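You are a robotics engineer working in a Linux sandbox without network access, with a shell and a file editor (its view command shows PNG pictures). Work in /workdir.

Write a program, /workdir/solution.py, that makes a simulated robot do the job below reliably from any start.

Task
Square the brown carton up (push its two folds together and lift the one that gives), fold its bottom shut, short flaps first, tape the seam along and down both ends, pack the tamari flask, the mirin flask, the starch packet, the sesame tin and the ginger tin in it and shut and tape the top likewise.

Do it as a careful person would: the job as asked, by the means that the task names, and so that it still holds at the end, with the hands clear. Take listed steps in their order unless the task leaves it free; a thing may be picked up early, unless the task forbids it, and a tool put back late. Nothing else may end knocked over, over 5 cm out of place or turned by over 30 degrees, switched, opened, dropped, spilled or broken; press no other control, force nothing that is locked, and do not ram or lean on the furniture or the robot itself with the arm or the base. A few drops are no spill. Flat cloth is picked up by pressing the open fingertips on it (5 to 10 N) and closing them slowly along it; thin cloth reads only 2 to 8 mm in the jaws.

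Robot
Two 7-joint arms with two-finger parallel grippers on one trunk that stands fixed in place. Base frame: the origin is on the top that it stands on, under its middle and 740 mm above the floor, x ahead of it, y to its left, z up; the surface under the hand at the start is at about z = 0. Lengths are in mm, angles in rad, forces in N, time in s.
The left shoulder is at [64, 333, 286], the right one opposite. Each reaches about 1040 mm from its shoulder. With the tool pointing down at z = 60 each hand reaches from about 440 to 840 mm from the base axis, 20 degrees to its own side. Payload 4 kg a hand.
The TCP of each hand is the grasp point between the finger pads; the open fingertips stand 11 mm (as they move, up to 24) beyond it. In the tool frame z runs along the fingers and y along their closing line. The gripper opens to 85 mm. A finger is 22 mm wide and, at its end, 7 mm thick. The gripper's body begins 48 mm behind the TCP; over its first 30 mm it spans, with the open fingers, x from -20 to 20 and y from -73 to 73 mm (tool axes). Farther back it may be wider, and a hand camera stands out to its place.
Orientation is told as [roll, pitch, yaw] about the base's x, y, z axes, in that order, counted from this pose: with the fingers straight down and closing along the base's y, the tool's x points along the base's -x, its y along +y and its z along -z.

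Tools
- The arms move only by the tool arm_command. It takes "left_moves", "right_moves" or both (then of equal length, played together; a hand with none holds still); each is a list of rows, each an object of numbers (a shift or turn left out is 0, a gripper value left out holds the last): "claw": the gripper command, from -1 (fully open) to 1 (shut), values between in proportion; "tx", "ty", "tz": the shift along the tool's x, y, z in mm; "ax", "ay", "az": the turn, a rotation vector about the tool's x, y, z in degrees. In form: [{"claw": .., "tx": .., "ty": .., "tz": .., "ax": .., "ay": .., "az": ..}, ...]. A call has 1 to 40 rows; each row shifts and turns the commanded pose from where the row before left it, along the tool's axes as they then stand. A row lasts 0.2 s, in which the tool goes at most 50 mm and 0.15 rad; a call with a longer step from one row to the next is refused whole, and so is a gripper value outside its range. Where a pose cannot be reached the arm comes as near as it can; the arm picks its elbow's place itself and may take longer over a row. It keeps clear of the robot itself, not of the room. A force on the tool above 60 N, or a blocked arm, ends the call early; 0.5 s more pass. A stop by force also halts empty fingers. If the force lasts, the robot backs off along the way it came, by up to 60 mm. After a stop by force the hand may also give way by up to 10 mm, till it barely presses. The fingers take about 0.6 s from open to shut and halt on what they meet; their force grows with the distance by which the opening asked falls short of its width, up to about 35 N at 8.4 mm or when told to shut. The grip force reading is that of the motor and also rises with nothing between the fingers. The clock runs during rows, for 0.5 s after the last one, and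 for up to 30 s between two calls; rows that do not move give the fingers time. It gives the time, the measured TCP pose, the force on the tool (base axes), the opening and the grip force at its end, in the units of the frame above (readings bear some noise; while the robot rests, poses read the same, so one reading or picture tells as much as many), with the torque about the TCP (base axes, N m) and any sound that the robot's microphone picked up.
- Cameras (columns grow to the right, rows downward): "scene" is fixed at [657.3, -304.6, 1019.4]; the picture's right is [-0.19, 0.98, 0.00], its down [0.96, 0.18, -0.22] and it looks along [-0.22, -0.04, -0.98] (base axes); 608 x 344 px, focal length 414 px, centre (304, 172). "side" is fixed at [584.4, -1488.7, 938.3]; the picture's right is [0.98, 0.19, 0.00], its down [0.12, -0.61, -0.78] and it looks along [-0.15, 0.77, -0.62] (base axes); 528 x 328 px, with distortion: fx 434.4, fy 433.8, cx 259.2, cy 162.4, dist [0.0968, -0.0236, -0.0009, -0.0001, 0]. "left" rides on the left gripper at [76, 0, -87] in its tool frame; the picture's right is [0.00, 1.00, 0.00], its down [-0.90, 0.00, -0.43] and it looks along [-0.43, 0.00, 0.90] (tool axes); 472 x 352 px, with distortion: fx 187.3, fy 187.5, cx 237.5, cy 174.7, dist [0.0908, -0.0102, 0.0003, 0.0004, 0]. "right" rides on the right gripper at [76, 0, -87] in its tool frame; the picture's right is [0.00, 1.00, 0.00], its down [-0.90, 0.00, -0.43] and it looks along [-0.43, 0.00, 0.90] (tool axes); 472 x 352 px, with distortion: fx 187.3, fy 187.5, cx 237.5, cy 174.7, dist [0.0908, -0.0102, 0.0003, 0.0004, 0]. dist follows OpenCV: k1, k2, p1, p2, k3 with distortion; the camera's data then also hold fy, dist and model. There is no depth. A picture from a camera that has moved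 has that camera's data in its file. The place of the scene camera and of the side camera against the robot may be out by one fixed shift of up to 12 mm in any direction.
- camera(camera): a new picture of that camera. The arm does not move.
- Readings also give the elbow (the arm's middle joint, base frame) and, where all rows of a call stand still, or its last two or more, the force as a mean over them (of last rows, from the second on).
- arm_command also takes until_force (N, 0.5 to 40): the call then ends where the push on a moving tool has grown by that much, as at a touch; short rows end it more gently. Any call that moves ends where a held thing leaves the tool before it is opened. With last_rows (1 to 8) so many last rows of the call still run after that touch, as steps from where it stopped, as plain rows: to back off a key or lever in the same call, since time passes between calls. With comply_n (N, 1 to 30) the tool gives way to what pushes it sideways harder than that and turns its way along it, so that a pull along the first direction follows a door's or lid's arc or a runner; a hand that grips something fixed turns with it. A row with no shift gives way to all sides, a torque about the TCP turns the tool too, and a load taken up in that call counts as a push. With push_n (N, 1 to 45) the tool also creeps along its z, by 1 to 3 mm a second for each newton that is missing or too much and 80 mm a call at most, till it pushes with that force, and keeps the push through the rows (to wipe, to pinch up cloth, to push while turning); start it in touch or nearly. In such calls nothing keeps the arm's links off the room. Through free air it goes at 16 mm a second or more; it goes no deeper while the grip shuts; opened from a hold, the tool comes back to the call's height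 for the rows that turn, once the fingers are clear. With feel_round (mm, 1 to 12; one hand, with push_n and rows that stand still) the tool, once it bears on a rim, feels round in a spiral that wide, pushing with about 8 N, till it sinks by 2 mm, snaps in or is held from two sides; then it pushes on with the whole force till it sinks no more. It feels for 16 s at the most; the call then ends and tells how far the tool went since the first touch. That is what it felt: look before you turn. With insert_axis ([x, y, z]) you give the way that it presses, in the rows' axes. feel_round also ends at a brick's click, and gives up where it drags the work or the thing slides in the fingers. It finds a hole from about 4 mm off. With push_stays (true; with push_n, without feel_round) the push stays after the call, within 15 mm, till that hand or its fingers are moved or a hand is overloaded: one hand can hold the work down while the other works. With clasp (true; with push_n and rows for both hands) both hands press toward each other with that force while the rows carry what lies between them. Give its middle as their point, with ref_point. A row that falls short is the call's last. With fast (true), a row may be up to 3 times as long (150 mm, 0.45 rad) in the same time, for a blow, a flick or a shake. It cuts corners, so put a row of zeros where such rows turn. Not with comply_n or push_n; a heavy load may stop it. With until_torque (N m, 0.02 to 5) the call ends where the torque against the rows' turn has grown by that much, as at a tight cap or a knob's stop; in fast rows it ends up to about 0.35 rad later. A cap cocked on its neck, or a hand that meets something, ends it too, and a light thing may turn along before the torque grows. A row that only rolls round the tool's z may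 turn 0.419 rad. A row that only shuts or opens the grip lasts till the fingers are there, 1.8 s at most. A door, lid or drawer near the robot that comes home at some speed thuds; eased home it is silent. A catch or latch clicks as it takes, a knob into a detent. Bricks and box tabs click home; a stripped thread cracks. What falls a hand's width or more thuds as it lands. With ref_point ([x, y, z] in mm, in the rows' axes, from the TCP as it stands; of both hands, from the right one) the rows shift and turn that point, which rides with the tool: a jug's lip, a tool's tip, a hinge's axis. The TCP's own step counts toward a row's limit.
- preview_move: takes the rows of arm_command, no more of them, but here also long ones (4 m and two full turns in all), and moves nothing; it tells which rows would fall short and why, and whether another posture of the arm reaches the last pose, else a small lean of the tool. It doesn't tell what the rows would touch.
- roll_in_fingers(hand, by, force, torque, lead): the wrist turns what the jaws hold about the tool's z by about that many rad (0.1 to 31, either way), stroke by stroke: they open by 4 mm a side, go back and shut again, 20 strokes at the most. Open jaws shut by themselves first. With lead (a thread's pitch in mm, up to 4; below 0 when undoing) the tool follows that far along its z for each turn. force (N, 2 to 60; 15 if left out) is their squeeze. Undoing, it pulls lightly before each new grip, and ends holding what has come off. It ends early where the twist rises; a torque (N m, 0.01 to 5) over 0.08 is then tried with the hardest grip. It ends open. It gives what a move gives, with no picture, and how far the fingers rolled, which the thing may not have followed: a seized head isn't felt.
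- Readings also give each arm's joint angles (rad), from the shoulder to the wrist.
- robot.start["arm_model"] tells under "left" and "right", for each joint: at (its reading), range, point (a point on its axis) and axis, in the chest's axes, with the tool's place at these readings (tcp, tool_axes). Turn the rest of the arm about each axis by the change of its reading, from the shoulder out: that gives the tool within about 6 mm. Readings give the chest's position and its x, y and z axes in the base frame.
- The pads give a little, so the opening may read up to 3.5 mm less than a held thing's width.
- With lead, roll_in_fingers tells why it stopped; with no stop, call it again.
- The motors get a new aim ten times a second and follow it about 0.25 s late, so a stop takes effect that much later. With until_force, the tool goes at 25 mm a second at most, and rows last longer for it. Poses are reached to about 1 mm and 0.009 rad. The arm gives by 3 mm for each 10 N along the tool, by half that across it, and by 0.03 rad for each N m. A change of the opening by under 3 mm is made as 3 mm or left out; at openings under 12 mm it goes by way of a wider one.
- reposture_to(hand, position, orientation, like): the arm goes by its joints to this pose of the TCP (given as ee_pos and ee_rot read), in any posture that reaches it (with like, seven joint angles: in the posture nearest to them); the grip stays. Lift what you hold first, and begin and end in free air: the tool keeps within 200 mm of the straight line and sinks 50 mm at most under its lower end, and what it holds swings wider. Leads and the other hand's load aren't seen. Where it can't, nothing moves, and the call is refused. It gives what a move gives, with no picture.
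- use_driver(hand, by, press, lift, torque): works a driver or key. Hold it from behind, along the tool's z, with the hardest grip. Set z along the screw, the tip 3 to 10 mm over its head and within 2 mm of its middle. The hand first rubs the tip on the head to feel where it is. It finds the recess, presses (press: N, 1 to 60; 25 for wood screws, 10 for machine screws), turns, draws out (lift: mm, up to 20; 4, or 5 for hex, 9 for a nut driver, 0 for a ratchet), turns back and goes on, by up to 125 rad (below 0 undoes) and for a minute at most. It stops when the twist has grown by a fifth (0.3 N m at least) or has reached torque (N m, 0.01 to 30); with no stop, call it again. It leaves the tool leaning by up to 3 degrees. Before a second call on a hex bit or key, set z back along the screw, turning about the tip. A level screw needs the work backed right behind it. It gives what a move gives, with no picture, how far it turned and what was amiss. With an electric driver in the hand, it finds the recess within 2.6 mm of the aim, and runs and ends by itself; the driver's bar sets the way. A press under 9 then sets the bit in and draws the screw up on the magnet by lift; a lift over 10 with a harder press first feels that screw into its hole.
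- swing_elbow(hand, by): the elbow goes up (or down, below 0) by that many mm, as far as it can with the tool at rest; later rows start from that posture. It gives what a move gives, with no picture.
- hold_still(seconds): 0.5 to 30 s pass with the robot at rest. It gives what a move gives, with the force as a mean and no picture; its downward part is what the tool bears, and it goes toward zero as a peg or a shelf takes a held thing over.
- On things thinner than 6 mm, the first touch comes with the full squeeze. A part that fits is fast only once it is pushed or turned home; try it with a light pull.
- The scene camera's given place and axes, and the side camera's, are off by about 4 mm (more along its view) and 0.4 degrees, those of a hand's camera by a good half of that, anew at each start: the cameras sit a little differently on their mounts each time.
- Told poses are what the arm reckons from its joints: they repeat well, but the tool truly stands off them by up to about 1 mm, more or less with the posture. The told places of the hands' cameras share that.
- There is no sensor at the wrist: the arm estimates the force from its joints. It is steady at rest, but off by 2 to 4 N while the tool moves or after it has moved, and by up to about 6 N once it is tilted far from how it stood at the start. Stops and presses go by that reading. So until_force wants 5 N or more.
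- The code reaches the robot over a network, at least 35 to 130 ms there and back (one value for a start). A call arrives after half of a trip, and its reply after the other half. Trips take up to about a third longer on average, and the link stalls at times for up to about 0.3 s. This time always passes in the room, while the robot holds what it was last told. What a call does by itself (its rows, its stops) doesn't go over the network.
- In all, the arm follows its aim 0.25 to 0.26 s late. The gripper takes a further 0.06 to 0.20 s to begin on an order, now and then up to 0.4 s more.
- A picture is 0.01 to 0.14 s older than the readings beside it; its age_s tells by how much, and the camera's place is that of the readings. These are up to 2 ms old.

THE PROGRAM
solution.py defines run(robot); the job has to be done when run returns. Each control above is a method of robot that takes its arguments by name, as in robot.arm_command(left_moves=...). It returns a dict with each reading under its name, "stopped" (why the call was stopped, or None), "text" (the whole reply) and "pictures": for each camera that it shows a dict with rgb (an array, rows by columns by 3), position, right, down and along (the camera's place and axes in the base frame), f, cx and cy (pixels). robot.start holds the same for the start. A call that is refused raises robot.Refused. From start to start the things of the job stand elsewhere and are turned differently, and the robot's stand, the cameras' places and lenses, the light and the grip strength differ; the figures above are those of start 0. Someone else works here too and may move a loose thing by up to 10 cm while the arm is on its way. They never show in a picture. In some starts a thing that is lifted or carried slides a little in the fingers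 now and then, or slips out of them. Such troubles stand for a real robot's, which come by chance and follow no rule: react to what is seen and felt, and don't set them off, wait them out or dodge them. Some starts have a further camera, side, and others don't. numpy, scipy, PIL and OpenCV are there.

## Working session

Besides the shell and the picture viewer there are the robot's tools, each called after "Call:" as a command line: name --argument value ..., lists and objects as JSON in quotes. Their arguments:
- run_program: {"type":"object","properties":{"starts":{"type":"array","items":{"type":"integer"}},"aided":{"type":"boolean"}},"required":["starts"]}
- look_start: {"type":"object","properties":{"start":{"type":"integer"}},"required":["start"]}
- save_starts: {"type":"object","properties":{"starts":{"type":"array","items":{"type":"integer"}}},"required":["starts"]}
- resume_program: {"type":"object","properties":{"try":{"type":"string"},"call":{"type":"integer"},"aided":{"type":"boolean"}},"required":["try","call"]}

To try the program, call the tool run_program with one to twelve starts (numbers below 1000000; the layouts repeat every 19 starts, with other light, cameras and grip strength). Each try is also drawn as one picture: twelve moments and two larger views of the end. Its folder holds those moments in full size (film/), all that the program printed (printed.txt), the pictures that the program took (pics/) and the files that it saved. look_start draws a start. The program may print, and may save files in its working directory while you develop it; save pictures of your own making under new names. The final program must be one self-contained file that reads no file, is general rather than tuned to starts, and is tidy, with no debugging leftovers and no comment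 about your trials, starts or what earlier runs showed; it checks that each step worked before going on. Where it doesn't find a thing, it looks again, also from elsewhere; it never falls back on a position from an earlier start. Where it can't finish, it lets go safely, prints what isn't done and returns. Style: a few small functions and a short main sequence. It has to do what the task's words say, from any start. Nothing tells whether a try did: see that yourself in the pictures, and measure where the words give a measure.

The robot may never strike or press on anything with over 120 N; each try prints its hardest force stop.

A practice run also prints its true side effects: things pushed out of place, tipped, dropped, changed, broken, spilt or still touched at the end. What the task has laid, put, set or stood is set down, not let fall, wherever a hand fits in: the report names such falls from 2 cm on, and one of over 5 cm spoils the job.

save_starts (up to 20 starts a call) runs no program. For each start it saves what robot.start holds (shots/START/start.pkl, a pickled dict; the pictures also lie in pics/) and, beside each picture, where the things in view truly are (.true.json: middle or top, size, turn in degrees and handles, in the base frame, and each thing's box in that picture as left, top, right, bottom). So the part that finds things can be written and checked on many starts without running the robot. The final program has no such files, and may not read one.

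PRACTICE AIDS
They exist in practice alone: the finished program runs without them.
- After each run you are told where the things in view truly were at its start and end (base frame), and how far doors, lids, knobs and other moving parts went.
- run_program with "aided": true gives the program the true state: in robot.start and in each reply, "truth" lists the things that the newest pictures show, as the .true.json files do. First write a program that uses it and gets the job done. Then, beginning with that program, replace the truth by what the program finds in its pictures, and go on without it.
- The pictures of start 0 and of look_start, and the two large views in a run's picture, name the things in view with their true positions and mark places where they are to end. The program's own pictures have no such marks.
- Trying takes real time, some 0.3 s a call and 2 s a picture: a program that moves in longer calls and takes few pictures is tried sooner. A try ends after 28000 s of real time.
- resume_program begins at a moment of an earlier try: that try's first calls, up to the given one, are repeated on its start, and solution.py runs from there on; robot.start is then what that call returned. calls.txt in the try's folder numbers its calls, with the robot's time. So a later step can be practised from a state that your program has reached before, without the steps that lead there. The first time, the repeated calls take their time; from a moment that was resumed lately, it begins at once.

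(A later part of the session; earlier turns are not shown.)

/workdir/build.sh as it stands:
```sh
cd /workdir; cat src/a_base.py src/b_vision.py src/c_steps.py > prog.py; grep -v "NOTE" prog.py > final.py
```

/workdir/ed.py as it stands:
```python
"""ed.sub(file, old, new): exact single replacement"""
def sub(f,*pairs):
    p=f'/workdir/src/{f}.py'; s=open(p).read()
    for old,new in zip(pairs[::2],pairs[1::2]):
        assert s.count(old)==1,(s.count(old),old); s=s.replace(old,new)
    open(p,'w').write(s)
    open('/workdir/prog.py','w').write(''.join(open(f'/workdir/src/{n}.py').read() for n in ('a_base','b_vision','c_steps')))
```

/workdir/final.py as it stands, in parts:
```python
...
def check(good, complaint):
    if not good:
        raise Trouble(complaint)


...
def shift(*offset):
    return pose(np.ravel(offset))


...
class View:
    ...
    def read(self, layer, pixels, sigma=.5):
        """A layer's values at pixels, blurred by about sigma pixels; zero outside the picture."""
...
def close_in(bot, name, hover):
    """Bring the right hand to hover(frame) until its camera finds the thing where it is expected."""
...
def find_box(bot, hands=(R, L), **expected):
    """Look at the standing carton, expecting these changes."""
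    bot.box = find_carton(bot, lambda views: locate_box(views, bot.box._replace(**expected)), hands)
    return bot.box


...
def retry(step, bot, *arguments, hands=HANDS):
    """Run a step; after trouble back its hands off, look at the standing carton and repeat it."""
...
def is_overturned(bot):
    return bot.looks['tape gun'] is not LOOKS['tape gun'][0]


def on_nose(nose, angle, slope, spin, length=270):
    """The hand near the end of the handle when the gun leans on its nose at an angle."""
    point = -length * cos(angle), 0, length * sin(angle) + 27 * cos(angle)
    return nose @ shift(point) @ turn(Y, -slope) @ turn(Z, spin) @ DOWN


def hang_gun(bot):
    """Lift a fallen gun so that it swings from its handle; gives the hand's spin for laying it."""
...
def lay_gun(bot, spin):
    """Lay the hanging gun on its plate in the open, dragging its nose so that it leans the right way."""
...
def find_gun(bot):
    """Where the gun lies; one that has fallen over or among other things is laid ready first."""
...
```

```bash
cd /workdir; cat > e_tmp.py <<'E'
from ed import sub
sub('c_steps','''    """Where the gun lies; one that has fallen over or among other things is laid ready first."""''',
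'''    """Where the gun lies; one that a fall has overturned is righted first."""''',
'''    if is_overturned(bot) or bot.places['tape gun'][0, 3] < 760:''','''    if is_overturned(bot):''',
'''def clear_up(bot):
    """Get the gun out of the way if it has fallen."""
    if 'tape gun' in bot.homes and 'tape gun' not in bot.places:
        find_gun(bot)
        find_box(bot)


''','',
'''    clear_up(bot)
    if max''','''    if max''',
'''    retry(clear_up, bot)
''','',
'''    """Lift a fallen gun so that it swings from its handle; gives the hand's spin for laying it."""''',
'''    """Lift an overturned gun so that it swings from its handle; gives the hand's spin."""''',
'''        nose = gun @ shift(148, 17 if is_overturned(bot) else -17, 0)
        return [on_nose(nose @ shift(-135 * share, 0, 0), 80 * share, slope * (1 - share), spin)''',
'''        return [on_nose(gun @ shift(148 - 135 * share, 17, 0), 80 * share, slope * (1 - share), spin)''',
'''    gun = close_in(bot, 'tape gun', hover)
    choices = [(slope''','''    gun = close_in(bot, 'tape gun', hover)
    check(is_overturned(bot), 'the tape gun is not overturned after all')
    choices = [(slope''',
'''    return spin + 180 * is_overturned(bot)''','''    return spin''',
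'''lay_gun(bot, hang_gun(bot))''','''lay_gun(bot, hang_gun(bot) + 180)''')
E
python e_tmp.py; sh build.sh; cp final.py solution.py; awk 'length>110' solution.py; grep -n 'NOTE\|clear_up' solution.py; python -m pyflakes solution.py 2>&1 | head; python -c "import ast;ast.parse(open('solution.py').read())"; wc -l solution.py; sed -n '/^def is_overturned/,/^def slide_gun/p' solution.py; cat src/b_vision.py | sed -n 150,275p
```

```text
python3.13: No module named pyflakes
1432 solution.py
def is_overturned(bot):
    return bot.looks['tape gun'] is not LOOKS['tape gun'][0]


def on_nose(nose, angle, slope, spin, length=270):
    """The hand near the end of the handle when the gun leans on its nose at an angle."""
    point = -length * cos(angle), 0, length * sin(angle) + 27 * cos(angle)
    return nose @ shift(point) @ turn(Y, -slope) @ turn(Z, spin) @ DOWN


def hang_gun(bot):
    """Lift an overturned gun so that it swings from its handle; gives the hand's spin."""
    def lift(slope, spin):
        return [on_nose(gun @ shift(148 - 135 * share, 17, 0), 80 * share, slope * (1 - share), spin)
                for share in np.linspace(0, 1, 10)]

    def room(choice):
        carton = bot.box.frame, (208, 148, bot.box.top + 70 * cos(min(np.abs(bot.box.flaps))))
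        return min(10, clearance(R, lift(*choice)[0], 50, [carton, BACK_OF_TABLE]))

    def hover(frame):
        return toward_shoulder(watch(at(frame, [-40, 0, 390]), frame[:3, 3], Y, 15))

    gun = close_in(bot, 'tape gun', hover)
    check(is_overturned(bot), 'the tape gun is not overturned after all')
    choices = [(slope, spin) for slope in (0, 25, -25, 50) for spin in (0, 180)
               if reaches(R, *lift(slope, spin))]
    check(choices, 'the tape gun lies out of reach')
    slope, spin = max(choices, key=room)
    grasp, *path = lift(slope, spin)
    del bot.places['tape gun']
    bot.travel(R, toward_shoulder(raised(backed(grasp, 70), 170)))
    bot.go(R, backed(grasp, 70), 50)
    bot.feel(R, grasp)
    bot.grip(R, 19.5)
    bot.carrying = 'fallen gun'
    bot.go(R, path, step=15)
    bot.go(R, raised(bot.goal[R], 45), step=15, wait=4)
    bot.grip(R, 0)
    check(18 < bot.width(R) < 27, 'the handle of the tape gun is not between the fingers')
    bot.go(R, raised(bot.goal[R], 35))
    return spin


def lay_gun(bot, spin):
    """Lay the hanging gun on its plate in the open, dragging its nose so that it leans the right way."""
    def hand(y, angle, length):
        return on_nose(spot(830, y, 90), angle, 0, spin, length)

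    bot.travel(R, shift(840, -20, 340) @ DOWN)
    bot.travel(R, hand(120, 90, 322))
    bot.feel(R, hand(120, 90, 265), step=3)
    length = bot.goal[R][2, 3]
    bot.go(R, [hand(110, 90, length - 3), hand(-30, 90, length - 4)], step=10)
    bot.grip(R, 19.5)
    bot.go(R, [hand(10 + angle / 4, angle, length) for angle in range(68, 0, -6)], step=12)
    bot.carrying = None
    bot.grip(R, 55)
    bot.go(R, raised(bot.goal[R], 100), 85)


def find_gun(bot):
    """Where the gun lies; one that a fall has overturned is righted first."""
    if 'tape gun' not in bot.places:
        survey(bot, 'tape gun')
    if is_overturned(bot):
        lay_gun(bot, hang_gun(bot) + 180)
        survey(bot, 'tape gun')
        check(not is_overturned(bot), 'the tape gun lies overturned')
    return bot.places['tape gun']


def slide_gun(bot, goal):
    """How a thing looks from above: faces (outline, height, colour) painted in turn over the table.

    It is sampled once a cell, trust tells how much its colours count beside its edges, and least
    is the lowest rating that counts as a find.
    """
    spots, colours, weights, lines = [], [], [], []
    for x, y in around(12 * cell, cell, 0, 1)[:, :2, 3]:
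        depths = [cv2.pointPolygonTest(np.float32(outline), (x, y), True) for outline, _, _ in faces]
        layers = [(0, GREY, .25)] + [(*face[1:], 1) for face, depth in zip(faces, depths) if depth > 0]
        if max(depths) > -1.5 * cell:
            height, colour, weight = layers[-1]
            spots, colours, weights = spots + [(x, y, height)], colours + [colour], weights + [weight]
    for outline, height, _ in faces:
        spacing = min(cell, cv2.arcLength(np.float32(outline), True) / 22)
        lines.append(trace([(*corner, height) for corner in (*outline, outline[0])], spacing))
    return Look(np.vstack(lines), np.array(spots), tones(colours), np.float32(weights),
                cell, trust, least, size)


def flask(body, cap):
    """A flask's looks: with its label up, and rolled over."""
    neck = [(23, -13), (39, -7.5), (39, 7.5), (23, 13)], 22, body
    bare = neck, (oblong(-54, 23.5, -16, 16), 28, body), (oblong(39.5, 54, -10, 10), 22, cap)
    label = oblong(-44.5, 16, -11, 11), 33, LABEL
    return [painted(6.7, 1.2, 1.03, *faces, size=(108, 33, 33)) for faces in ((*bare, label), bare)]


def packet(body):
    """A packet's looks: lying flat, and on its narrow side."""
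    return [painted(8, .25, .71, (oblong(-37, 37, -half, half), size[2], body), size=size)
            for half, size in ((21, (75, 45, 36)), (17, (75, 36, 45)))]


def tin(width, height, body):
    """A tin's looks: upright, upside down, and on its side."""
    end, label = (disc(0, 0, width / 2), height, body), (oblong(-17, 17, -10, 10), height, LABEL)
    side = oblong(-width / 2, width / 2, -height / 2, height / 2), 28, body
    return [painted(6, 1.2, 1.03, end, label, size=(width, width, height)),
            painted(6, 1.2, 1.22, end, size=(width, width, height)),
            painted(6, 1.2, 1.1, side, size=(width, height, 40))]


LOOKS = {'tamari flask': flask((40, 30, 30), RED),
         'mirin flask': flask((180, 140, 45), LABEL),
         'starch packet': packet((180, 140, 90)),
         'sesame tin': tin(45, 38, (55, 125, 90)),
         'ginger tin': tin(43, 40, (210, 115, 60)),
         'carton': [painted(20, .5, .56, (oblong(-167, -33, -117, 117), 7, KRAFT),
                            (oblong(-27, 167, -120, 120), 13, KRAFT),
                            (oblong(-170, 170, -48, 48), 12, KRAFT))],
         'tape gun': [painted(14, .8, .85, (oblong(-150, -22, -28, -8), 42, RED),
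                              (disc(36.5, 9.5, 54), 55, TAPE), (disc(36.5, 9.5, 38), 55, RED),
                              (disc(142, -50.5, 11.5), 55, (45, 45, 45))),
                      painted(14, .8, .85, (oblong(-150, -40, 8, 28), 38, RED),
                              (disc(36.5, -9.5, 54), 54, TAPE), (disc(36.5, -9.5, 38), 54, RED),
                              ([(-41, -20), (64, -21), (148, 52), (-41, 35)], 58, (220, 220, 220)))]}


def likeness(views, look, frames, slack):
    return np.mean([view.edge_fit(look.lines, frames, slack).mean(axis=1)
                    + view.colour_fit(look, frames, slack) * look.trust for view in views], axis=0)


def locate(bot, views, name, middle, reach, swing=180, doubt=0):
    """The frame of a thing that lies within this reach and swing of the middle, or None.

    Once anything has fallen, the thing may show any of its looks; the one seen is noted.
    """
    def match(look):
        frame, rating = best_frame(partial(likeness, views, look), middle, reach, min(1.4 * look.cell, 20),
                                   swing if len(looks) == 1 else 180, 20)
        NOTE.append(rating - look.least)
        return rating - look.least, frame, look

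    looks = LOOKS[name] if bot.lost_hold else LOOKS[name][:1]
    margin, frame, look = max(map(match, looks), key=lambda found: found[0])
    NOTE.append(np.array([margin, *NOTE[-len(looks):]]))
    if margin > -doubt:
        bot.looks[name] = look
        return frame


def slide_in_jaws(view, look, tool, grasp):
    """How far a held good has slid along the tool's x; a long way takes clear evidence."""
    slides = np.arange(-72, 73, 3)
    frames = np.array([tool @ shift(slide, 0, 0) @ inv(grasp) for slide in slides])
    ratings = likeness([view], look, frames, 1)
    NOTE.append((ratings[np.abs(slides) > 6].max() - ratings[np.abs(slides) <= 6].max(), slides[ratings.argmax()], ratings.max()))
    return slides[np.argmax(ratings - .2 * (np.abs(slides) > 6))]


def locate_held_gun(view, expected):
    """The frame of the tape gun, which can slide and turn along the jaws that hold it, or None."""
    def rate(frames, slack):
        return view.edge_fit(choices, frames, slack).mean(axis=2).max(axis=1)

    hub = shift(36.5, 0, 55) @ turn(X, 90)
    rings = [trace([(*corner, z) for corner in disc(36.5, 9.5, radius)], 15)
             for radius, z in ((54, 55), (38, 55), (14, 59))]
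    lines = np.vstack([*rings, trace([(-22, -25, 42), (-22, -11, 42)], 2)])
    choices = np.array([at(inv(hub), lines + aside * Y) for aside in np.linspace(-5, 5, 11)])
    frame, rating = best_frame(rate, expected @ hub, 24, 3, 15, 3)
    NOTE.append(rating)
    return frame @ inv(hub) if rating > .4 else None


# The standing carton's frame lies under its middle, x along the seam. Flap angles count inward
# from upright and are listed for the sides +x, -x, +y and -y; bare is a flap's length without tape.

Box = namedtuple('Box', 'frame top flaps bare', defaults=[72])


def panel(top, side, angle=None, length=72):
    """The corners of a flap at an angle, or without one of the wall under it."""
    distance, half, fold = (102, 70, top - 6) if side < 2 else (72, 100, top - 2)
    hinge = turn(Z, (0, 180, 90, -90)[side]) @ shift(distance, 0, fold)
    corners = (-1, 0), (-1, 1), (1, 1), (1, 0)
    if angle is None:
        return at(hinge, [(2, y * (half + 2), -z * fold) for y, z in corners])
    return at(hinge @ turn(Y, -angle), [(0, y * (half - 2), z * length) for y, z in corners])


def in_sight(points, eye, panels):
    """Which points no panel hides from the eye."""
    free = np.ones(points.shape[:-1], bool)
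    for a, b, _, d in panels:
```

```bash
cd /workdir; cp final.py final_v3.py; rm -rf src_v3; cp -r src src_v3; cmp final.py solution.py
```

```text
(no output)
```

Call:
run_program --starts '[439,440,441,442,443,444,445,446,452,453]'

```text
start 439: the program ran to its end; ended at 422 s after 175 calls; force stops 0; side effects: none; picture: runs/121_start439/film.png
truly, at the start (base frame, mm): brown carton middle [477.0, -697.0, 2.0], turned -41.0 degrees; tamari flask middle [335.0, -547.0, 17.0], turned -66.0 degrees; brown carton inside top [450.0, -728.0, 74.0], turned -41.0 degrees; mirin flask middle [315.0, -410.0, 17.0], turned 115.0 degrees; starch packet middle [429.0, -491.0, 18.0], turned 138.0 degrees; sesame tin middle [404.0, -359.0, 19.0], turned 169.0 degrees; ginger tin middle [549.0, -486.0, 20.0], turned 151.0 degrees; brown carton left wall middle [455.0, -677.0, 8.0], turned to 2.0 degrees (shut 90.0, open 0.0); brown carton left top flap middle [507.0, -616.0, 8.0], turned to 0.0 degrees (shut 90.0, open 0.0); brown carton front top flap middle [532.0, -633.0, 2.0], turned to 0.0 degrees (shut 90.0, open 0.0); brown carton left bottom flap middle [402.0, -737.0, 8.0], turned to 0.0 degrees (shut 90.0, open 0.0); brown carton front bottom flap middle [422.0, -760.0, 2.0], turned to 0.0 degrees (shut 90.0, open 0.0); brown carton back wall middle [583.0, -788.0, 11.0], turned to 178.0 degrees (shut 90.0, open 0.0); brown carton back top flap middle [638.0, -725.0, 11.0], turned to 0.0 degrees (shut 90.0, open 0.0); brown carton back bottom flap middle [528.0, -852.0, 11.0], turned to 0.0 degrees (shut 90.0, open 0.0)
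truly, at the end (base frame, mm): brown carton middle [128.0, -318.0, 119.0], turned -104.0 degrees; tamari flask middle [335.0, -547.0, 17.0], turned -66.0 degrees; brown carton inside top [198.0, -335.0, 161.0], turned -104.0 degrees; mirin flask middle [315.0, -410.0, 17.0], turned 115.0 degrees; starch packet middle [429.0, -491.0, 18.0], turned 138.0 degrees; sesame tin middle [404.0, -359.0, 19.0], turned 169.0 degrees; ginger tin middle [549.0, -486.0, 20.0], turned 151.0 degrees; brown carton left bottom flap middle [215.0, -271.0, 163.0], turned to 89.7 degrees (shut 90.0, open 0.0); brown carton back bottom flap middle [233.0, -343.0, 167.0], turned to 89.7 degrees (shut 90.0, open 0.0); brown carton left wall middle [223.0, -236.0, 119.0], turned to 90.7 degrees (shut 90.0, open 0.0); brown carton front bottom flap middle [163.0, -327.0, 167.0], turned to 89.7 degrees (shut 90.0, open 0.0); brown carton back wall middle [268.0, -351.0, 119.0], turned to 89.3 degrees (shut 90.0, open 0.0); brown carton right bottom flap middle [181.0, -399.0, 163.0], turned to 89.7 degrees (shut 90.0, open 0.0); brown carton left top flap middle [223.0, -236.0, 39.0], turned to -0.3 degrees (shut 90.0, open 0.0); brown carton right wall middle [173.0, -433.0, 119.0], turned to 90.7 degrees (shut 90.0, open 0.0); brown carton back top flap middle [267.0, -351.0, 35.0], turned to 1.3 degrees (shut 90.0, open 0.0)
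truly, parts that move: brown carton left wall turns from 90 (shut) to 0 (open) degrees: 2 at the start, 2 to 135 on the way, 90.7 at the end; brown carton left top flap turns from 90 (shut) to 0 (open) degrees: 0 at the start, -1.3 to 0 on the way, -0.3 at the end; brown carton front top flap turns from 90 (shut) to 0 (open) degrees: 0 at the start, 0 to 6 on the way, 0.7 at the end; brown carton left bottom flap turns from 90 (shut) to 0 (open) degrees: 0 at the start, 0 to 130.4 on the way, 89.7 at the end; brown carton front bottom flap turns from 90 (shut) to 0 (open) degrees: 0 at the start, -3.1 to 90.3 on the way, 89.7 at the end; brown carton back wall turns from 90 (shut) to 0 (open) degrees: 178 at the start, 45 to 178 on the way, 89.3 at the end; brown carton back top flap turns from 90 (shut) to 0 (open) degrees: 0 at the start, -6.7 to 1.6 on the way, 1.3 at the end; brown carton back bottom flap turns from 90 (shut) to 0 (open) degrees: 0 at the start, -60.2 to 90.3 on the way, 89.7 at the end
Trying again: cannot make out the carton.
Stopped: cannot make out the carton. Not done: shutting and taping its bottom, turning it over, packing it, shutting and taping its top, putting the tape gun back.

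start 440: the program ran to its end; ended at 1065 s after 423 calls; force stops 0; side effects: none; picture: runs/121_start440/film.png
truly, at the start (base frame, mm): brown carton middle [422.0, -502.0, 2.0], turned -53.0 degrees; tamari flask middle [211.0, -491.0, 17.0], turned -105.0 degrees; brown carton inside top [389.0, -527.0, 74.0], turned -53.0 degrees; mirin flask middle [281.0, -375.0, 17.0], turned -45.0 degrees; starch packet middle [331.0, -287.0, 18.0], turned 30.0 degrees; sesame tin middle [398.0, -211.0, 19.0], turned -22.0 degrees; ginger tin middle [503.0, -323.0, 20.0], turned -163.0 degrees; brown carton left wall middle [404.0, -478.0, 8.0], turned to 2.0 degrees (shut 90.0, open 0.0); brown carton back wall middle [506.0, -614.0, 11.0], turned to 178.0 degrees (shut 90.0, open 0.0); brown carton left top flap middle [468.0, -430.0, 8.0], turned to 0.0 degrees (shut 90.0, open 0.0); brown carton front top flap middle [490.0, -452.0, 2.0], turned to 0.0 degrees (shut 90.0, open 0.0); brown carton left bottom flap middle [340.0, -526.0, 8.0], turned to 0.0 degrees (shut 90.0, open 0.0); brown carton front bottom flap middle [355.0, -552.0, 2.0], turned to 0.0 degrees (shut 90.0, open 0.0); brown carton back top flap middle [573.0, -564.0, 11.0], turned to 0.0 degrees (shut 90.0, open 0.0); brown carton back bottom flap middle [439.0, -664.0, 11.0], turned to 0.0 degrees (shut 90.0, open 0.0); brown carton right wall middle [524.0, -639.0, 4.0], turned to 2.0 degrees (shut 90.0, open 0.0)
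truly, at the end (base frame, mm): brown carton middle [206.0, -56.0, 50.0], turned 75.0 degrees; tamari flask middle [302.0, 3.0, 24.0], turned 169.0 degrees; brown carton inside top [275.0, -75.0, 8.0], turned 75.0 degrees; mirin flask middle [291.0, -44.0, 24.0], turned 165.0 degrees; starch packet middle [266.0, -145.0, 25.0], turned 165.0 degrees; sesame tin middle [239.0, -74.0, 24.0], turned 47.0 degrees; ginger tin middle [307.0, -92.0, 25.0], turned -76.0 degrees; red tape gun middle [699.0, -663.0, 29.0], turned 45.0 degrees; brown carton right top flap middle [294.0, -10.0, 94.0], turned to 90.0 degrees (shut 90.0, open 0.0); chicken chunk middle [856.0, -834.0, 20.0], turned -163.0 degrees; skewer brace middle [927.0, -766.0, 7.0], turned 15.0 degrees; brown carton back top flap middle [311.0, -82.0, 98.0], turned to 90.3 degrees (shut 90.0, open 0.0); brown carton front top flap middle [241.0, -66.0, 98.0], turned to 90.3 degrees (shut 90.0, open 0.0); chicken chunk middle [805.0, -885.0, 20.0], turned 135.0 degrees; brown carton right wall middle [303.0, 24.0, 50.0], turned to 88.6 degrees (shut 90.0, open 0.0); brown carton left top flap middle [258.0, -137.0, 94.0], turned to 90.0 degrees (shut 90.0, open 0.0)
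truly, parts that move: brown carton left wall turns from 90 (shut) to 0 (open) degrees: 2 at the start, 2 to 134.6 on the way, 88.6 at the end; brown carton back wall turns from 90 (shut) to 0 (open) degrees: 178 at the start, 45.4 to 178 on the way, 91.4 at the end; brown carton left top flap turns from 90 (shut) to 0 (open) degrees: 0 at the start, -0.8 to 129.8 on the way, 90 at the end; brown carton front top flap turns from 90 (shut) to 0 (open) degrees: 0 at the start, -52.9 to 91.1 on the way, 90.3 at the end; brown carton left bottom flap turns from 90 (shut) to 0 (open) degrees: 0 at the start, 0 to 130.5 on the way, 89.7 at the end; brown carton front bottom flap turns from 90 (shut) to 0 (open) degrees: 0 at the start, -2.9 to 90.9 on the way, 90 at the end; brown carton back top flap turns from 90 (shut) to 0 (open) degrees: 0 at the start, -55.7 to 90.3 on the way, 90.3 at the end; brown carton back bottom flap turns from 90 (shut) to 0 (open) degrees: 0 at the start, -60.3 to 90.3 on the way, 90 at the end
Trying again: the flap slid off the finger.
The carton is packed and taped shut.

start 441: the program ran to its end; ended at 1082 s after 417 calls; force stops 0; side effects: none; picture: runs/121_start441/film.png
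truly, at the start (base frame, mm): brown carton middle [454.0, -555.0, 2.0], turned -73.0 degrees; tamari flask middle [310.0, -435.0, 17.0], turned 111.0 degrees; brown carton inside top [414.0, -567.0, 74.0], turned -73.0 degrees; mirin flask middle [536.0, -387.0, 17.0], turned 154.0 degrees; starch packet middle [414.0, -185.0, 18.0], turned -86.0 degrees; sesame tin middle [356.0, -309.0, 19.0], turned -48.0 degrees; ginger tin middle [440.0, -330.0, 20.0], turned -47.0 degrees; brown carton left top flap middle [522.0, -503.0, 8.0], turned to 0.0 degrees (shut 90.0, open 0.0); brown carton front top flap middle [534.0, -531.0, 2.0], turned to 0.0 degrees (shut 90.0, open 0.0); brown carton left wall middle [445.0, -526.0, 8.0], turned to 2.0 degrees (shut 90.0, open 0.0); brown carton back top flap middle [574.0, -665.0, 11.0], turned to 0.0 degrees (shut 90.0, open 0.0); brown carton back wall middle [494.0, -689.0, 11.0], turned to 178.0 degrees (shut 90.0, open 0.0); brown carton right top flap middle [579.0, -695.0, 4.0], turned to -0.0 degrees (shut 90.0, open 0.0); brown carton left bottom flap middle [369.0, -549.0, 8.0], turned to 0.0 degrees (shut 90.0, open 0.0); brown carton front bottom flap middle [374.0, -579.0, 2.0], turned to 0.0 degrees (shut 90.0, open 0.0); brown carton right wall middle [503.0, -718.0, 4.0], turned to 2.0 degrees (shut 90.0, open 0.0)
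truly, at the end (base frame, mm): brown carton middle [210.0, -58.0, 50.0], turned 74.0 degrees; tamari flask middle [307.0, 3.0, 24.0], turned -14.0 degrees; brown carton inside top [279.0, -78.0, 8.0], turned 74.0 degrees; mirin flask middle [297.0, -46.0, 24.0], turned -15.0 degrees; starch packet middle [273.0, -144.0, 25.0], turned 165.0 degrees; sesame tin middle [241.0, -76.0, 24.0], turned 14.0 degrees; ginger tin middle [311.0, -94.0, 24.0], turned 23.0 degrees; red tape gun middle [751.0, -698.0, 29.0], turned 45.0 degrees; brown carton right top flap middle [299.0, -13.0, 94.0], turned to 90.0 degrees (shut 90.0, open 0.0); chicken chunk middle [891.0, -870.0, 20.0], turned -163.0 degrees; skewer brace middle [963.0, -802.0, 7.0], turned 15.0 degrees; brown carton front top flap middle [244.0, -68.0, 98.0], turned to 90.3 degrees (shut 90.0, open 0.0); brown carton back top flap middle [315.0, -84.0, 98.0], turned to 90.3 degrees (shut 90.0, open 0.0); carton leaflet middle [830.0, -379.0, 133.0], turned -46.0 degrees; chicken chunk middle [840.0, -921.0, 20.0], turned 135.0 degrees; brown carton right wall middle [307.0, 22.0, 50.0], turned to 88.1 degrees (shut 90.0, open 0.0)
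truly, parts that move: brown carton left top flap turns from 90 (shut) to 0 (open) degrees: 0 at the start, -0.6 to 130 on the way, 90 at the end; brown carton front top flap turns from 90 (shut) to 0 (open) degrees: 0 at the start, -55.4 to 91.1 on the way, 90.3 at the end; brown carton left wall turns from 90 (shut) to 0 (open) degrees: 2 at the start, 2 to 134.9 on the way, 88.1 at the end; brown carton back top flap turns from 90 (shut) to 0 (open) degrees: 0 at the start, -52.9 to 90.3 on the way, 90.3 at the end; brown carton back wall turns from 90 (shut) to 0 (open) degrees: 178 at the start, 45.1 to 178 on the way, 91.9 at the end; brown carton right top flap turns from 90 (shut) to 0 (open) degrees: -0 at the start, -1.5 to 132.4 on the way, 90 at the end; brown carton left bottom flap turns from 90 (shut) to 0 (open) degrees: 0 at the start, 0 to 131.7 on the way, 89.7 at the end; brown carton front bottom flap turns from 90 (shut) to 0 (open) degrees: 0 at the start, -2.7 to 91 on the way, 90 at the end
The carton is packed and taped shut.

start 442: the program ran to its end; ended at 1082 s after 417 calls; force stops 0; side effects: none; picture: runs/121_start442/film.png
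truly, at the start (base frame, mm): tamari flask middle [261.0, -511.0, 17.0], turned -32.0 degrees; brown carton inside top [409.0, -588.0, 74.0], turned -45.0 degrees; mirin flask middle [419.0, -318.0, 17.0], turned -132.0 degrees; starch packet middle [351.0, -393.0, 18.0], turned 141.0 degrees; sesame tin middle [409.0, -222.0, 19.0], turned -140.0 degrees; ginger tin middle [354.0, -294.0, 20.0], turned 160.0 degrees; brown carton left wall middle [418.0, -537.0, 8.0], turned to 2.0 degrees (shut 90.0, open 0.0); brown carton left top flap middle [474.0, -480.0, 8.0], turned to 0.0 degrees (shut 90.0, open 0.0); brown carton left bottom flap middle [361.0, -593.0, 8.0], turned to 0.0 degrees (shut 90.0, open 0.0); brown carton front top flap middle [498.0, -499.0, 2.0], turned to 0.0 degrees (shut 90.0, open 0.0); brown carton front bottom flap middle [380.0, -617.0, 2.0], turned to 0.0 degrees (shut 90.0, open 0.0); brown carton back wall middle [538.0, -657.0, 11.0], turned to 178.0 degrees (shut 90.0, open 0.0); brown carton back top flap middle [597.0, -598.0, 11.0], turned to 0.0 degrees (shut 90.0, open 0.0); brown carton back bottom flap middle [479.0, -716.0, 11.0], turned to 0.0 degrees (shut 90.0, open 0.0)
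truly, at the end (base frame, mm): brown carton middle [207.0, -57.0, 50.0], turned 74.0 degrees; tamari flask middle [307.0, 3.0, 24.0], turned 166.0 degrees; mirin flask middle [290.0, -43.0, 24.0], turned -15.0 degrees; starch packet middle [265.0, -147.0, 25.0], turned -15.0 degrees; sesame tin middle [240.0, -77.0, 24.0], turned -77.0 degrees; ginger tin middle [308.0, -92.0, 24.0], turned -132.0 degrees; red tape gun middle [712.0, -773.0, 29.0], turned 46.0 degrees; chicken chunk middle [891.0, -870.0, 20.0], turned -163.0 degrees; chicken chunk middle [840.0, -921.0, 20.0], turned 135.0 degrees; brown carton right top flap middle [295.0, -11.0, 94.0], turned to 90.0 degrees (shut 90.0, open 0.0); skewer brace middle [963.0, -802.0, 7.0], turned 15.0 degrees; brown carton front top flap middle [241.0, -67.0, 98.0], turned to 90.3 degrees (shut 90.0, open 0.0); brown carton back top flap middle [312.0, -83.0, 98.0], turned to 90.3 degrees (shut 90.0, open 0.0); brown carton right wall middle [304.0, 23.0, 50.0], turned to 88.6 degrees (shut 90.0, open 0.0); chicken chunk middle [942.0, -921.0, 20.0], turned -116.0 degrees; chicken chunk middle [891.0, -972.0, 20.0], turned -178.0 degrees
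truly, parts that move: brown carton left wall turns from 90 (shut) to 0 (open) degrees: 2 at the start, 2 to 134.5 on the way, 88.6 at the end; brown carton left top flap turns from 90 (shut) to 0 (open) degrees: 0 at the start, -0.6 to 129.8 on the way, 90 at the end; brown carton left bottom flap turns from 90 (shut) to 0 (open) degrees: 0 at the start, 0 to 132.2 on the way, 89.7 at the end; brown carton front top flap turns from 90 (shut) to 0 (open) degrees: 0 at the start, -52.8 to 91.3 on the way, 90.3 at the end; brown carton front bottom flap turns from 90 (shut) to 0 (open) degrees: 0 at the start, -2.6 to 90.7 on the way, 90 at the end; brown carton back wall turns from 90 (shut) to 0 (open) degrees: 178 at the start, 45.5 to 178 on the way, 91.4 at the end; brown carton back top flap turns from 90 (shut) to 0 (open) degrees: 0 at the start, -55.8 to 90.3 on the way, 90.3 at the end; brown carton back bottom flap turns from 90 (shut) to 0 (open) degrees: 0 at the start, -59.7 to 90.3 on the way, 90 at the end
The carton is packed and taped shut.

start 443: the program ran to its end; ended at 485 s after 202 calls; force stops 0; side effects: none; picture: runs/121_start443/film.png
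truly, at the start (base frame, mm): brown carton middle [472.0, -557.0, 2.0], turned 41.0 degrees; tamari flask middle [251.0, -516.0, 17.0], turned -25.0 degrees; brown carton inside top [500.0, -589.0, 74.0], turned 41.0 degrees; mirin flask middle [324.0, -426.0, 17.0], turned 67.0 degrees; starch packet middle [461.0, -280.0, 18.0], turned -63.0 degrees; sesame tin middle [282.0, -327.0, 19.0], turned -79.0 degrees; ginger tin middle [411.0, -368.0, 20.0], turned 96.0 degrees; carton leaflet middle [676.0, -256.0, 133.0], turned -51.0 degrees; brown carton left top flap middle [397.0, -516.0, 8.0], turned to 0.0 degrees (shut 90.0, open 0.0); brown carton front top flap middle [417.0, -494.0, 2.0], turned to 0.0 degrees (shut 90.0, open 0.0); brown carton left wall middle [450.0, -577.0, 8.0], turned to 2.0 degrees (shut 90.0, open 0.0); brown carton back top flap middle [523.0, -402.0, 11.0], turned to 0.0 degrees (shut 90.0, open 0.0); brown carton back wall middle [578.0, -465.0, 11.0], turned to 178.0 degrees (shut 90.0, open 0.0); brown carton right top flap middle [548.0, -385.0, 4.0], turned to -0.0 degrees (shut 90.0, open 0.0); brown carton left bottom flap middle [502.0, -637.0, 8.0], turned to 0.0 degrees (shut 90.0, open 0.0); brown carton front bottom flap middle [528.0, -620.0, 2.0], turned to 0.0 degrees (shut 90.0, open 0.0)
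truly, at the end (base frame, mm): brown carton middle [286.0, -83.0, 119.0], turned -81.0 degrees; tamari flask middle [251.0, -516.0, 17.0], turned -25.0 degrees; brown carton inside top [357.0, -72.0, 161.0], turned -81.0 degrees; mirin flask middle [318.0, -420.0, 17.0], turned 52.0 degrees; starch packet middle [440.0, -267.0, 18.0], turned -61.0 degrees; sesame tin middle [282.0, -327.0, 19.0], turned -79.0 degrees; ginger tin middle [389.0, -349.0, 20.0], turned 83.0 degrees; brown carton front bottom flap middle [285.0, -83.0, 203.0], turned to -1.5 degrees (shut 90.0, open 0.0); brown carton right bottom flap middle [370.0, -142.0, 174.0], turned to 72.0 degrees (shut 90.0, open 0.0); brown carton left bottom flap middle [345.0, -9.0, 174.0], turned to 73.0 degrees (shut 90.0, open 0.0); brown carton back bottom flap middle [452.0, -63.0, 194.0], turned to -40.5 degrees (shut 90.0, open 0.0); brown carton right wall middle [374.0, -176.0, 119.0], turned to 87.0 degrees (shut 90.0, open 0.0); brown carton left wall middle [341.0, 25.0, 119.0], turned to 87.0 degrees (shut 90.0, open 0.0); brown carton back wall middle [429.0, -67.0, 119.0], turned to 93.0 degrees (shut 90.0, open 0.0); brown carton right top flap middle [374.0, -175.0, 39.0], turned to 0.5 degrees (shut 90.0, open 0.0); brown carton front top flap middle [286.0, -83.0, 35.0], turned to -0.2 degrees (shut 90.0, open 0.0)
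truly, parts that move: brown carton left top flap turns from 90 (shut) to 0 (open) degrees: 0 at the start, -0.2 to 0 on the way, -0.2 at the end; brown carton front top flap turns from 90 (shut) to 0 (open) degrees: 0 at the start, -0.6 to 1.3 on the way, -0.2 at the end; brown carton left wall turns from 90 (shut) to 0 (open) degrees: 2 at the start, 2 to 132.9 on the way, 87 at the end; brown carton back top flap turns from 90 (shut) to 0 (open) degrees: 0 at the start, -3 to 6.6 on the way, 6.6 at the end; brown carton back wall turns from 90 (shut) to 0 (open) degrees: 178 at the start, 47.1 to 178 on the way, 93 at the end; brown carton right top flap turns from 90 (shut) to 0 (open) degrees: -0 at the start, -0 to 0.5 on the way, 0.5 at the end; brown carton left bottom flap turns from 90 (shut) to 0 (open) degrees: 0 at the start, -0.6 to 131.7 on the way, 73 at the end; brown carton front bottom flap turns from 90 (shut) to 0 (open) degrees: 0 at the start, -3.9 to 2.4 on the way, -1.5 at the end
Trying again: the flap is not between the fingers.
Trying again: cannot make out the carton.
Trying again: the left arm finds no way.
Trying again: the left arm finds no way.
Stopped: the left arm finds no way. Not done: shutting and taping its bottom, turning it over, packing it, shutting and taping its top, putting the tape gun back.

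start 444: the program ran to its end; ended at 1029 s after 403 calls; force stops 0; side effects: none; picture: runs/121_start444/film.png
truly, at the start (base frame, mm): brown carton middle [439.0, -558.0, 2.0], turned -45.0 degrees; tamari flask middle [227.0, -487.0, 17.0], turned -42.0 degrees; brown carton inside top [409.0, -588.0, 74.0], turned -45.0 degrees; mirin flask middle [280.0, -434.0, 17.0], turned -49.0 degrees; starch packet middle [335.0, -376.0, 18.0], turned -40.0 degrees; sesame tin middle [484.0, -279.0, 19.0], turned 156.0 degrees; ginger tin middle [515.0, -415.0, 20.0], turned 119.0 degrees; brown carton left wall middle [418.0, -537.0, 8.0], turned to 2.0 degrees (shut 90.0, open 0.0); brown carton left bottom flap middle [361.0, -593.0, 8.0], turned to 0.0 degrees (shut 90.0, open 0.0); brown carton left top flap middle [474.0, -480.0, 8.0], turned to 0.0 degrees (shut 90.0, open 0.0); brown carton front bottom flap middle [380.0, -617.0, 2.0], turned to 0.0 degrees (shut 90.0, open 0.0); brown carton front top flap middle [498.0, -499.0, 2.0], turned to 0.0 degrees (shut 90.0, open 0.0); brown carton back wall middle [538.0, -657.0, 11.0], turned to 178.0 degrees (shut 90.0, open 0.0); brown carton back bottom flap middle [479.0, -716.0, 11.0], turned to 0.0 degrees (shut 90.0, open 0.0); brown carton back top flap middle [597.0, -598.0, 11.0], turned to 0.0 degrees (shut 90.0, open 0.0); brown carton right wall middle [559.0, -678.0, 4.0], turned to 2.0 degrees (shut 90.0, open 0.0)
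truly, at the end (base frame, mm): brown carton middle [210.0, -56.0, 50.0], turned 74.0 degrees; tamari flask middle [309.0, 4.0, 24.0], turned 165.0 degrees; brown carton inside top [279.0, -76.0, 8.0], turned 74.0 degrees; mirin flask middle [295.0, -44.0, 24.0], turned 165.0 degrees; starch packet middle [272.0, -136.0, 25.0], turned 164.0 degrees; sesame tin middle [239.0, -73.0, 23.0], turned -132.0 degrees; ginger tin middle [311.0, -93.0, 24.0], turned -163.0 degrees; red tape gun middle [714.0, -772.0, 29.0], turned 46.0 degrees; chicken chunk middle [891.0, -870.0, 20.0], turned -163.0 degrees; chicken chunk middle [840.0, -921.0, 20.0], turned 135.0 degrees; brown carton right top flap middle [298.0, -11.0, 94.0], turned to 90.0 degrees (shut 90.0, open 0.0); skewer brace middle [963.0, -802.0, 7.0], turned 15.0 degrees; brown carton front top flap middle [244.0, -66.0, 98.0], turned to 90.3 degrees (shut 90.0, open 0.0); brown carton back top flap middle [314.0, -83.0, 98.0], turned to 90.3 degrees (shut 90.0, open 0.0); chicken chunk middle [942.0, -921.0, 20.0], turned -116.0 degrees; brown carton right wall middle [308.0, 24.0, 50.0], turned to 88.6 degrees (shut 90.0, open 0.0)
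truly, parts that move: brown carton left wall turns from 90 (shut) to 0 (open) degrees: 2 at the start, 2 to 133.7 on the way, 88.6 at the end; brown carton left bottom flap turns from 90 (shut) to 0 (open) degrees: 0 at the start, 0 to 131.1 on the way, 89.7 at the end; brown carton left top flap turns from 90 (shut) to 0 (open) degrees: 0 at the start, -1.3 to 129.3 on the way, 90 at the end; brown carton front bottom flap turns from 90 (shut) to 0 (open) degrees: 0 at the start, -2.5 to 90.4 on the way, 90 at the end; brown carton front top flap turns from 90 (shut) to 0 (open) degrees: 0 at the start, -54.6 to 90.4 on the way, 90.3 at the end; brown carton back wall turns from 90 (shut) to 0 (open) degrees: 178 at the start, 46.3 to 178 on the way, 91.4 at the end; brown carton back bottom flap turns from 90 (shut) to 0 (open) degrees: 0 at the start, -60 to 90.3 on the way, 90 at the end; brown carton back top flap turns from 90 (shut) to 0 (open) degrees: 0 at the start, -52 to 90.3 on the way, 90.3 at the end
The carton is packed and taped shut.

start 445: the program ran to its end; ended at 1173 s after 469 calls; force stops 0; side effects: none; picture: runs/121_start445/film.png
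truly, at the start (base frame, mm): brown carton middle [502.0, -675.0, 2.0], turned -30.0 degrees; tamari flask middle [284.0, -583.0, 17.0], turned -38.0 degrees; brown carton inside top [481.0, -711.0, 74.0], turned -30.0 degrees; mirin flask middle [356.0, -509.0, 17.0], turned -49.0 degrees; starch packet middle [494.0, -444.0, 18.0], turned -51.0 degrees; sesame tin middle [406.0, -402.0, 19.0], turned -31.0 degrees; ginger tin middle [508.0, -352.0, 20.0], turned -151.0 degrees; brown carton left wall middle [476.0, -660.0, 8.0], turned to 2.0 degrees (shut 90.0, open 0.0); brown carton left top flap middle [515.0, -590.0, 8.0], turned to 0.0 degrees (shut 90.0, open 0.0); brown carton front top flap middle [543.0, -602.0, 2.0], turned to 0.0 degrees (shut 90.0, open 0.0); brown carton left bottom flap middle [436.0, -729.0, 8.0], turned to 0.0 degrees (shut 90.0, open 0.0); brown carton front bottom flap middle [460.0, -748.0, 2.0], turned to 0.0 degrees (shut 90.0, open 0.0); brown carton back wall middle [624.0, -744.0, 11.0], turned to 178.0 degrees (shut 90.0, open 0.0); brown carton back top flap middle [665.0, -671.0, 11.0], turned to 0.0 degrees (shut 90.0, open 0.0); brown carton back bottom flap middle [582.0, -817.0, 11.0], turned to 0.0 degrees (shut 90.0, open 0.0); red tape gun middle [770.0, -810.0, 29.0], turned 52.0 degrees
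truly, at the end (base frame, mm): brown carton middle [209.0, -57.0, 50.0], turned 75.0 degrees; tamari flask middle [307.0, 4.0, 24.0], turned 166.0 degrees; brown carton inside top [278.0, -75.0, 8.0], turned 75.0 degrees; mirin flask middle [294.0, -44.0, 24.0], turned 165.0 degrees; starch packet middle [271.0, -148.0, 25.0], turned 166.0 degrees; sesame tin middle [241.0, -77.0, 24.0], turned 47.0 degrees; ginger tin middle [310.0, -94.0, 25.0], turned -75.0 degrees; red tape gun middle [773.0, -810.0, 29.0], turned 52.0 degrees; brown carton right top flap middle [295.0, -11.0, 94.0], turned to 90.0 degrees (shut 90.0, open 0.0); chicken chunk middle [962.0, -940.0, 20.0], turned -163.0 degrees; brown carton front top flap middle [243.0, -66.0, 98.0], turned to 90.3 degrees (shut 90.0, open 0.0); chicken chunk middle [911.0, -991.0, 20.0], turned 135.0 degrees; brown carton back top flap middle [313.0, -84.0, 98.0], turned to 90.3 degrees (shut 90.0, open 0.0); skewer brace middle [1033.0, -872.0, 7.0], turned 15.0 degrees; brown carton right wall middle [304.0, 23.0, 50.0], turned to 89.5 degrees (shut 90.0, open 0.0); brown carton left top flap middle [261.0, -139.0, 94.0], turned to 90.0 degrees (shut 90.0, open 0.0)
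truly, parts that move: brown carton left wall turns from 90 (shut) to 0 (open) degrees: 2 at the start, 2 to 134.4 on the way, 89.5 at the end; brown carton left top flap turns from 90 (shut) to 0 (open) degrees: 0 at the start, -0.7 to 129.8 on the way, 90 at the end; brown carton front top flap turns from 90 (shut) to 0 (open) degrees: 0 at the start, -52.4 to 90.9 on the way, 90.3 at the end; brown carton left bottom flap turns from 90 (shut) to 0 (open) degrees: 0 at the start, 0 to 131.9 on the way, 89.7 at the end; brown carton front bottom flap turns from 90 (shut) to 0 (open) degrees: 0 at the start, -3.3 to 90.4 on the way, 90 at the end; brown carton back wall turns from 90 (shut) to 0 (open) degrees: 178 at the start, 45.6 to 178 on the way, 90.5 at the end; brown carton back top flap turns from 90 (shut) to 0 (open) degrees: 0 at the start, -55 to 90.3 on the way, 90.3 at the end; brown carton back bottom flap turns from 90 (shut) to 0 (open) degrees: 0 at the start, -60.5 to 90.3 on the way, 90 at the end
Trying again: the flap slid off the finger.
Trying again: the tamari flask is not between the fingers.
Trying again: stopped in row 2 (right hand): the held thing left the tool; the commanded pose is now the measured one.
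The carton is packed and taped shut.

start 446: the program ran to its end; ended at 1033 s after 404 calls; force stops 0; side effects: none; picture: runs/121_start446/film.png
truly, at the start (base frame, mm): brown carton middle [467.0, -435.0, 2.0], turned -39.0 degrees; tamari flask middle [189.0, -460.0, 17.0], turned -4.0 degrees; brown carton inside top [440.0, -467.0, 74.0], turned -39.0 degrees; mirin flask middle [361.0, -193.0, 17.0], turned 130.0 degrees; starch packet middle [309.0, -357.0, 18.0], turned 25.0 degrees; sesame tin middle [455.0, -243.0, 19.0], turned -157.0 degrees; ginger tin middle [366.0, -292.0, 20.0], turned -138.0 degrees; brown carton left bottom flap middle [393.0, -478.0, 8.0], turned to 0.0 degrees (shut 90.0, open 0.0); brown carton left wall middle [443.0, -416.0, 8.0], turned to 2.0 degrees (shut 90.0, open 0.0); brown carton front bottom flap middle [414.0, -500.0, 2.0], turned to 0.0 degrees (shut 90.0, open 0.0); brown carton left top flap middle [494.0, -354.0, 8.0], turned to 0.0 degrees (shut 90.0, open 0.0); carton leaflet middle [682.0, -237.0, 133.0], turned -50.0 degrees; brown carton front top flap middle [519.0, -369.0, 2.0], turned to 0.0 degrees (shut 90.0, open 0.0); brown carton back bottom flap middle [522.0, -588.0, 11.0], turned to 0.0 degrees (shut 90.0, open 0.0); brown carton back wall middle [575.0, -523.0, 11.0], turned to 178.0 degrees (shut 90.0, open 0.0); brown carton right bottom flap middle [548.0, -604.0, 4.0], turned to -0.0 degrees (shut 90.0, open 0.0)
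truly, at the end (base frame, mm): brown carton middle [210.0, -57.0, 50.0], turned 74.0 degrees; tamari flask middle [303.0, 5.0, 24.0], turned 165.0 degrees; brown carton inside top [280.0, -76.0, 8.0], turned 74.0 degrees; mirin flask middle [291.0, -43.0, 24.0], turned -15.0 degrees; starch packet middle [267.0, -142.0, 25.0], turned 164.0 degrees; sesame tin middle [238.0, -76.0, 24.0], turned -112.0 degrees; ginger tin middle [312.0, -97.0, 25.0], turned -79.0 degrees; red tape gun middle [640.0, -713.0, 29.0], turned 46.0 degrees; brown carton right top flap middle [298.0, -12.0, 94.0], turned to 90.0 degrees (shut 90.0, open 0.0); chicken chunk middle [856.0, -834.0, 20.0], turned -163.0 degrees; chicken chunk middle [805.0, -885.0, 20.0], turned 135.0 degrees; brown carton front top flap middle [245.0, -66.0, 98.0], turned to 90.3 degrees (shut 90.0, open 0.0); brown carton back top flap middle [315.0, -84.0, 98.0], turned to 90.3 degrees (shut 90.0, open 0.0); brown carton right wall middle [307.0, 23.0, 50.0], turned to 89.4 degrees (shut 90.0, open 0.0); skewer brace middle [927.0, -766.0, 7.0], turned 15.0 degrees; brown carton left top flap middle [262.0, -139.0, 94.0], turned to 90.0 degrees (shut 90.0, open 0.0)
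truly, parts that move: brown carton left bottom flap turns from 90 (shut) to 0 (open) degrees: 0 at the start, 0 to 131.4 on the way, 89.7 at the end; brown carton left wall turns from 90 (shut) to 0 (open) degrees: 2 at the start, 2 to 134.8 on the way, 89.4 at the end; brown carton front bottom flap turns from 90 (shut) to 0 (open) degrees: 0 at the start, -2.5 to 90.4 on the way, 90 at the end; brown carton left top flap turns from 90 (shut) to 0 (open) degrees: 0 at the start, -0.6 to 128.9 on the way, 90 at the end; brown carton front top flap turns from 90 (shut) to 0 (open) degrees: 0 at the start, -55.6 to 91 on the way, 90.3 at the end; brown carton back bottom flap turns from 90 (shut) to 0 (open) degrees: 0 at the start, -60.7 to 90.3 on the way, 90 at the end; brown carton back wall turns from 90 (shut) to 0 (open) degrees: 178 at the start, 45.2 to 178 on the way, 90.6 at the end; brown carton right bottom flap turns from 90 (shut) to 0 (open) degrees: -0 at the start, -0 to 130.2 on the way, 89.7 at the end
The carton is packed and taped shut.

start 452: the program ran to its end; ended at 1819 s after 771 calls; force stops 0; side effects: none; picture: runs/121_start452/film.png
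truly, at the start (base frame, mm): brown carton middle [533.0, -620.0, 2.0], turned -34.0 degrees; tamari flask middle [233.0, -543.0, 17.0], turned -46.0 degrees; brown carton inside top [510.0, -655.0, 74.0], turned -34.0 degrees; mirin flask middle [592.0, -432.0, 17.0], turned -61.0 degrees; starch packet middle [397.0, -515.0, 18.0], turned -125.0 degrees; sesame tin middle [483.0, -446.0, 19.0], turned 142.0 degrees; ginger tin middle [311.0, -495.0, 20.0], turned 104.0 degrees; brown carton left wall middle [509.0, -603.0, 8.0], turned to 2.0 degrees (shut 90.0, open 0.0); brown carton left top flap middle [554.0, -537.0, 8.0], turned to 0.0 degrees (shut 90.0, open 0.0); brown carton front top flap middle [581.0, -551.0, 2.0], turned to 0.0 degrees (shut 90.0, open 0.0); brown carton left bottom flap middle [464.0, -669.0, 8.0], turned to 0.0 degrees (shut 90.0, open 0.0); brown carton front bottom flap middle [486.0, -689.0, 2.0], turned to 0.0 degrees (shut 90.0, open 0.0); brown carton back wall middle [649.0, -699.0, 11.0], turned to 178.0 degrees (shut 90.0, open 0.0); brown carton back top flap middle [696.0, -630.0, 11.0], turned to 0.0 degrees (shut 90.0, open 0.0); brown carton back bottom flap middle [602.0, -768.0, 11.0], turned to 0.0 degrees (shut 90.0, open 0.0); carton leaflet middle [755.0, -363.0, 133.0], turned -44.0 degrees
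truly, at the end (base frame, mm): brown carton middle [207.0, -61.0, 50.0], turned 75.0 degrees; tamari flask middle [306.0, 0.0, 24.0], turned 166.0 degrees; brown carton inside top [276.0, -79.0, 8.0], turned 75.0 degrees; mirin flask middle [292.0, -47.0, 24.0], turned 165.0 degrees; starch packet middle [266.0, -151.0, 25.0], turned -15.0 degrees; sesame tin middle [241.0, -76.0, 23.0], turned -130.0 degrees; ginger tin middle [310.0, -97.0, 25.0], turned -133.0 degrees; brown carton left top flap middle [259.0, -142.0, 94.0], turned to 90.0 degrees (shut 90.0, open 0.0); brown carton right top flap middle [294.0, -14.0, 94.0], turned to 90.0 degrees (shut 90.0, open 0.0); brown carton front top flap middle [242.0, -70.0, 98.0], turned to 90.3 degrees (shut 90.0, open 0.0); brown carton back top flap middle [312.0, -87.0, 98.0], turned to 90.3 degrees (shut 90.0, open 0.0); brown carton left wall middle [250.0, -177.0, 50.0], turned to 89.0 degrees (shut 90.0, open 0.0); brown carton right wall middle [303.0, 20.0, 50.0], turned to 89.0 degrees (shut 90.0, open 0.0); brown carton back wall middle [346.0, -96.0, 50.0], turned to 91.0 degrees (shut 90.0, open 0.0); brown carton left bottom flap middle [259.0, -142.0, 5.0], turned to 89.7 degrees (shut 90.0, open 0.0); brown carton front bottom flap middle [242.0, -70.0, 2.0], turned to 90.0 degrees (shut 90.0, open 0.0)
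truly, parts that move: brown carton left wall turns from 90 (shut) to 0 (open) degrees: 2 at the start, 2 to 134.6 on the way, 89 at the end; brown carton left top flap turns from 90 (shut) to 0 (open) degrees: 0 at the start, -0.7 to 130 on the way, 90 at the end; brown carton front top flap turns from 90 (shut) to 0 (open) degrees: 0 at the start, -52.2 to 90.4 on the way, 90.3 at the end; brown carton left bottom flap turns from 90 (shut) to 0 (open) degrees: 0 at the start, 0 to 129.4 on the way, 89.7 at the end; brown carton front bottom flap turns from 90 (shut) to 0 (open) degrees: 0 at the start, -2.9 to 90.4 on the way, 90 at the end; brown carton back wall turns from 90 (shut) to 0 (open) degrees: 178 at the start, 45.4 to 178 on the way, 91 at the end; brown carton back top flap turns from 90 (shut) to 0 (open) degrees: 0 at the start, -53.9 to 90.3 on the way, 90.3 at the end; brown carton back bottom flap turns from 90 (shut) to 0 (open) degrees: 0 at the start, -60.1 to 90.3 on the way, 90 at the end
Trying again: the tape does not hold the seam.
Trying again: the tape does not hold the seam.
Trying again: the tape does not hold the seam.
Trying again: the tape does not hold the seam.
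Trying again: the tape does not hold the seam.
Trying again: the tape does not hold the seam.
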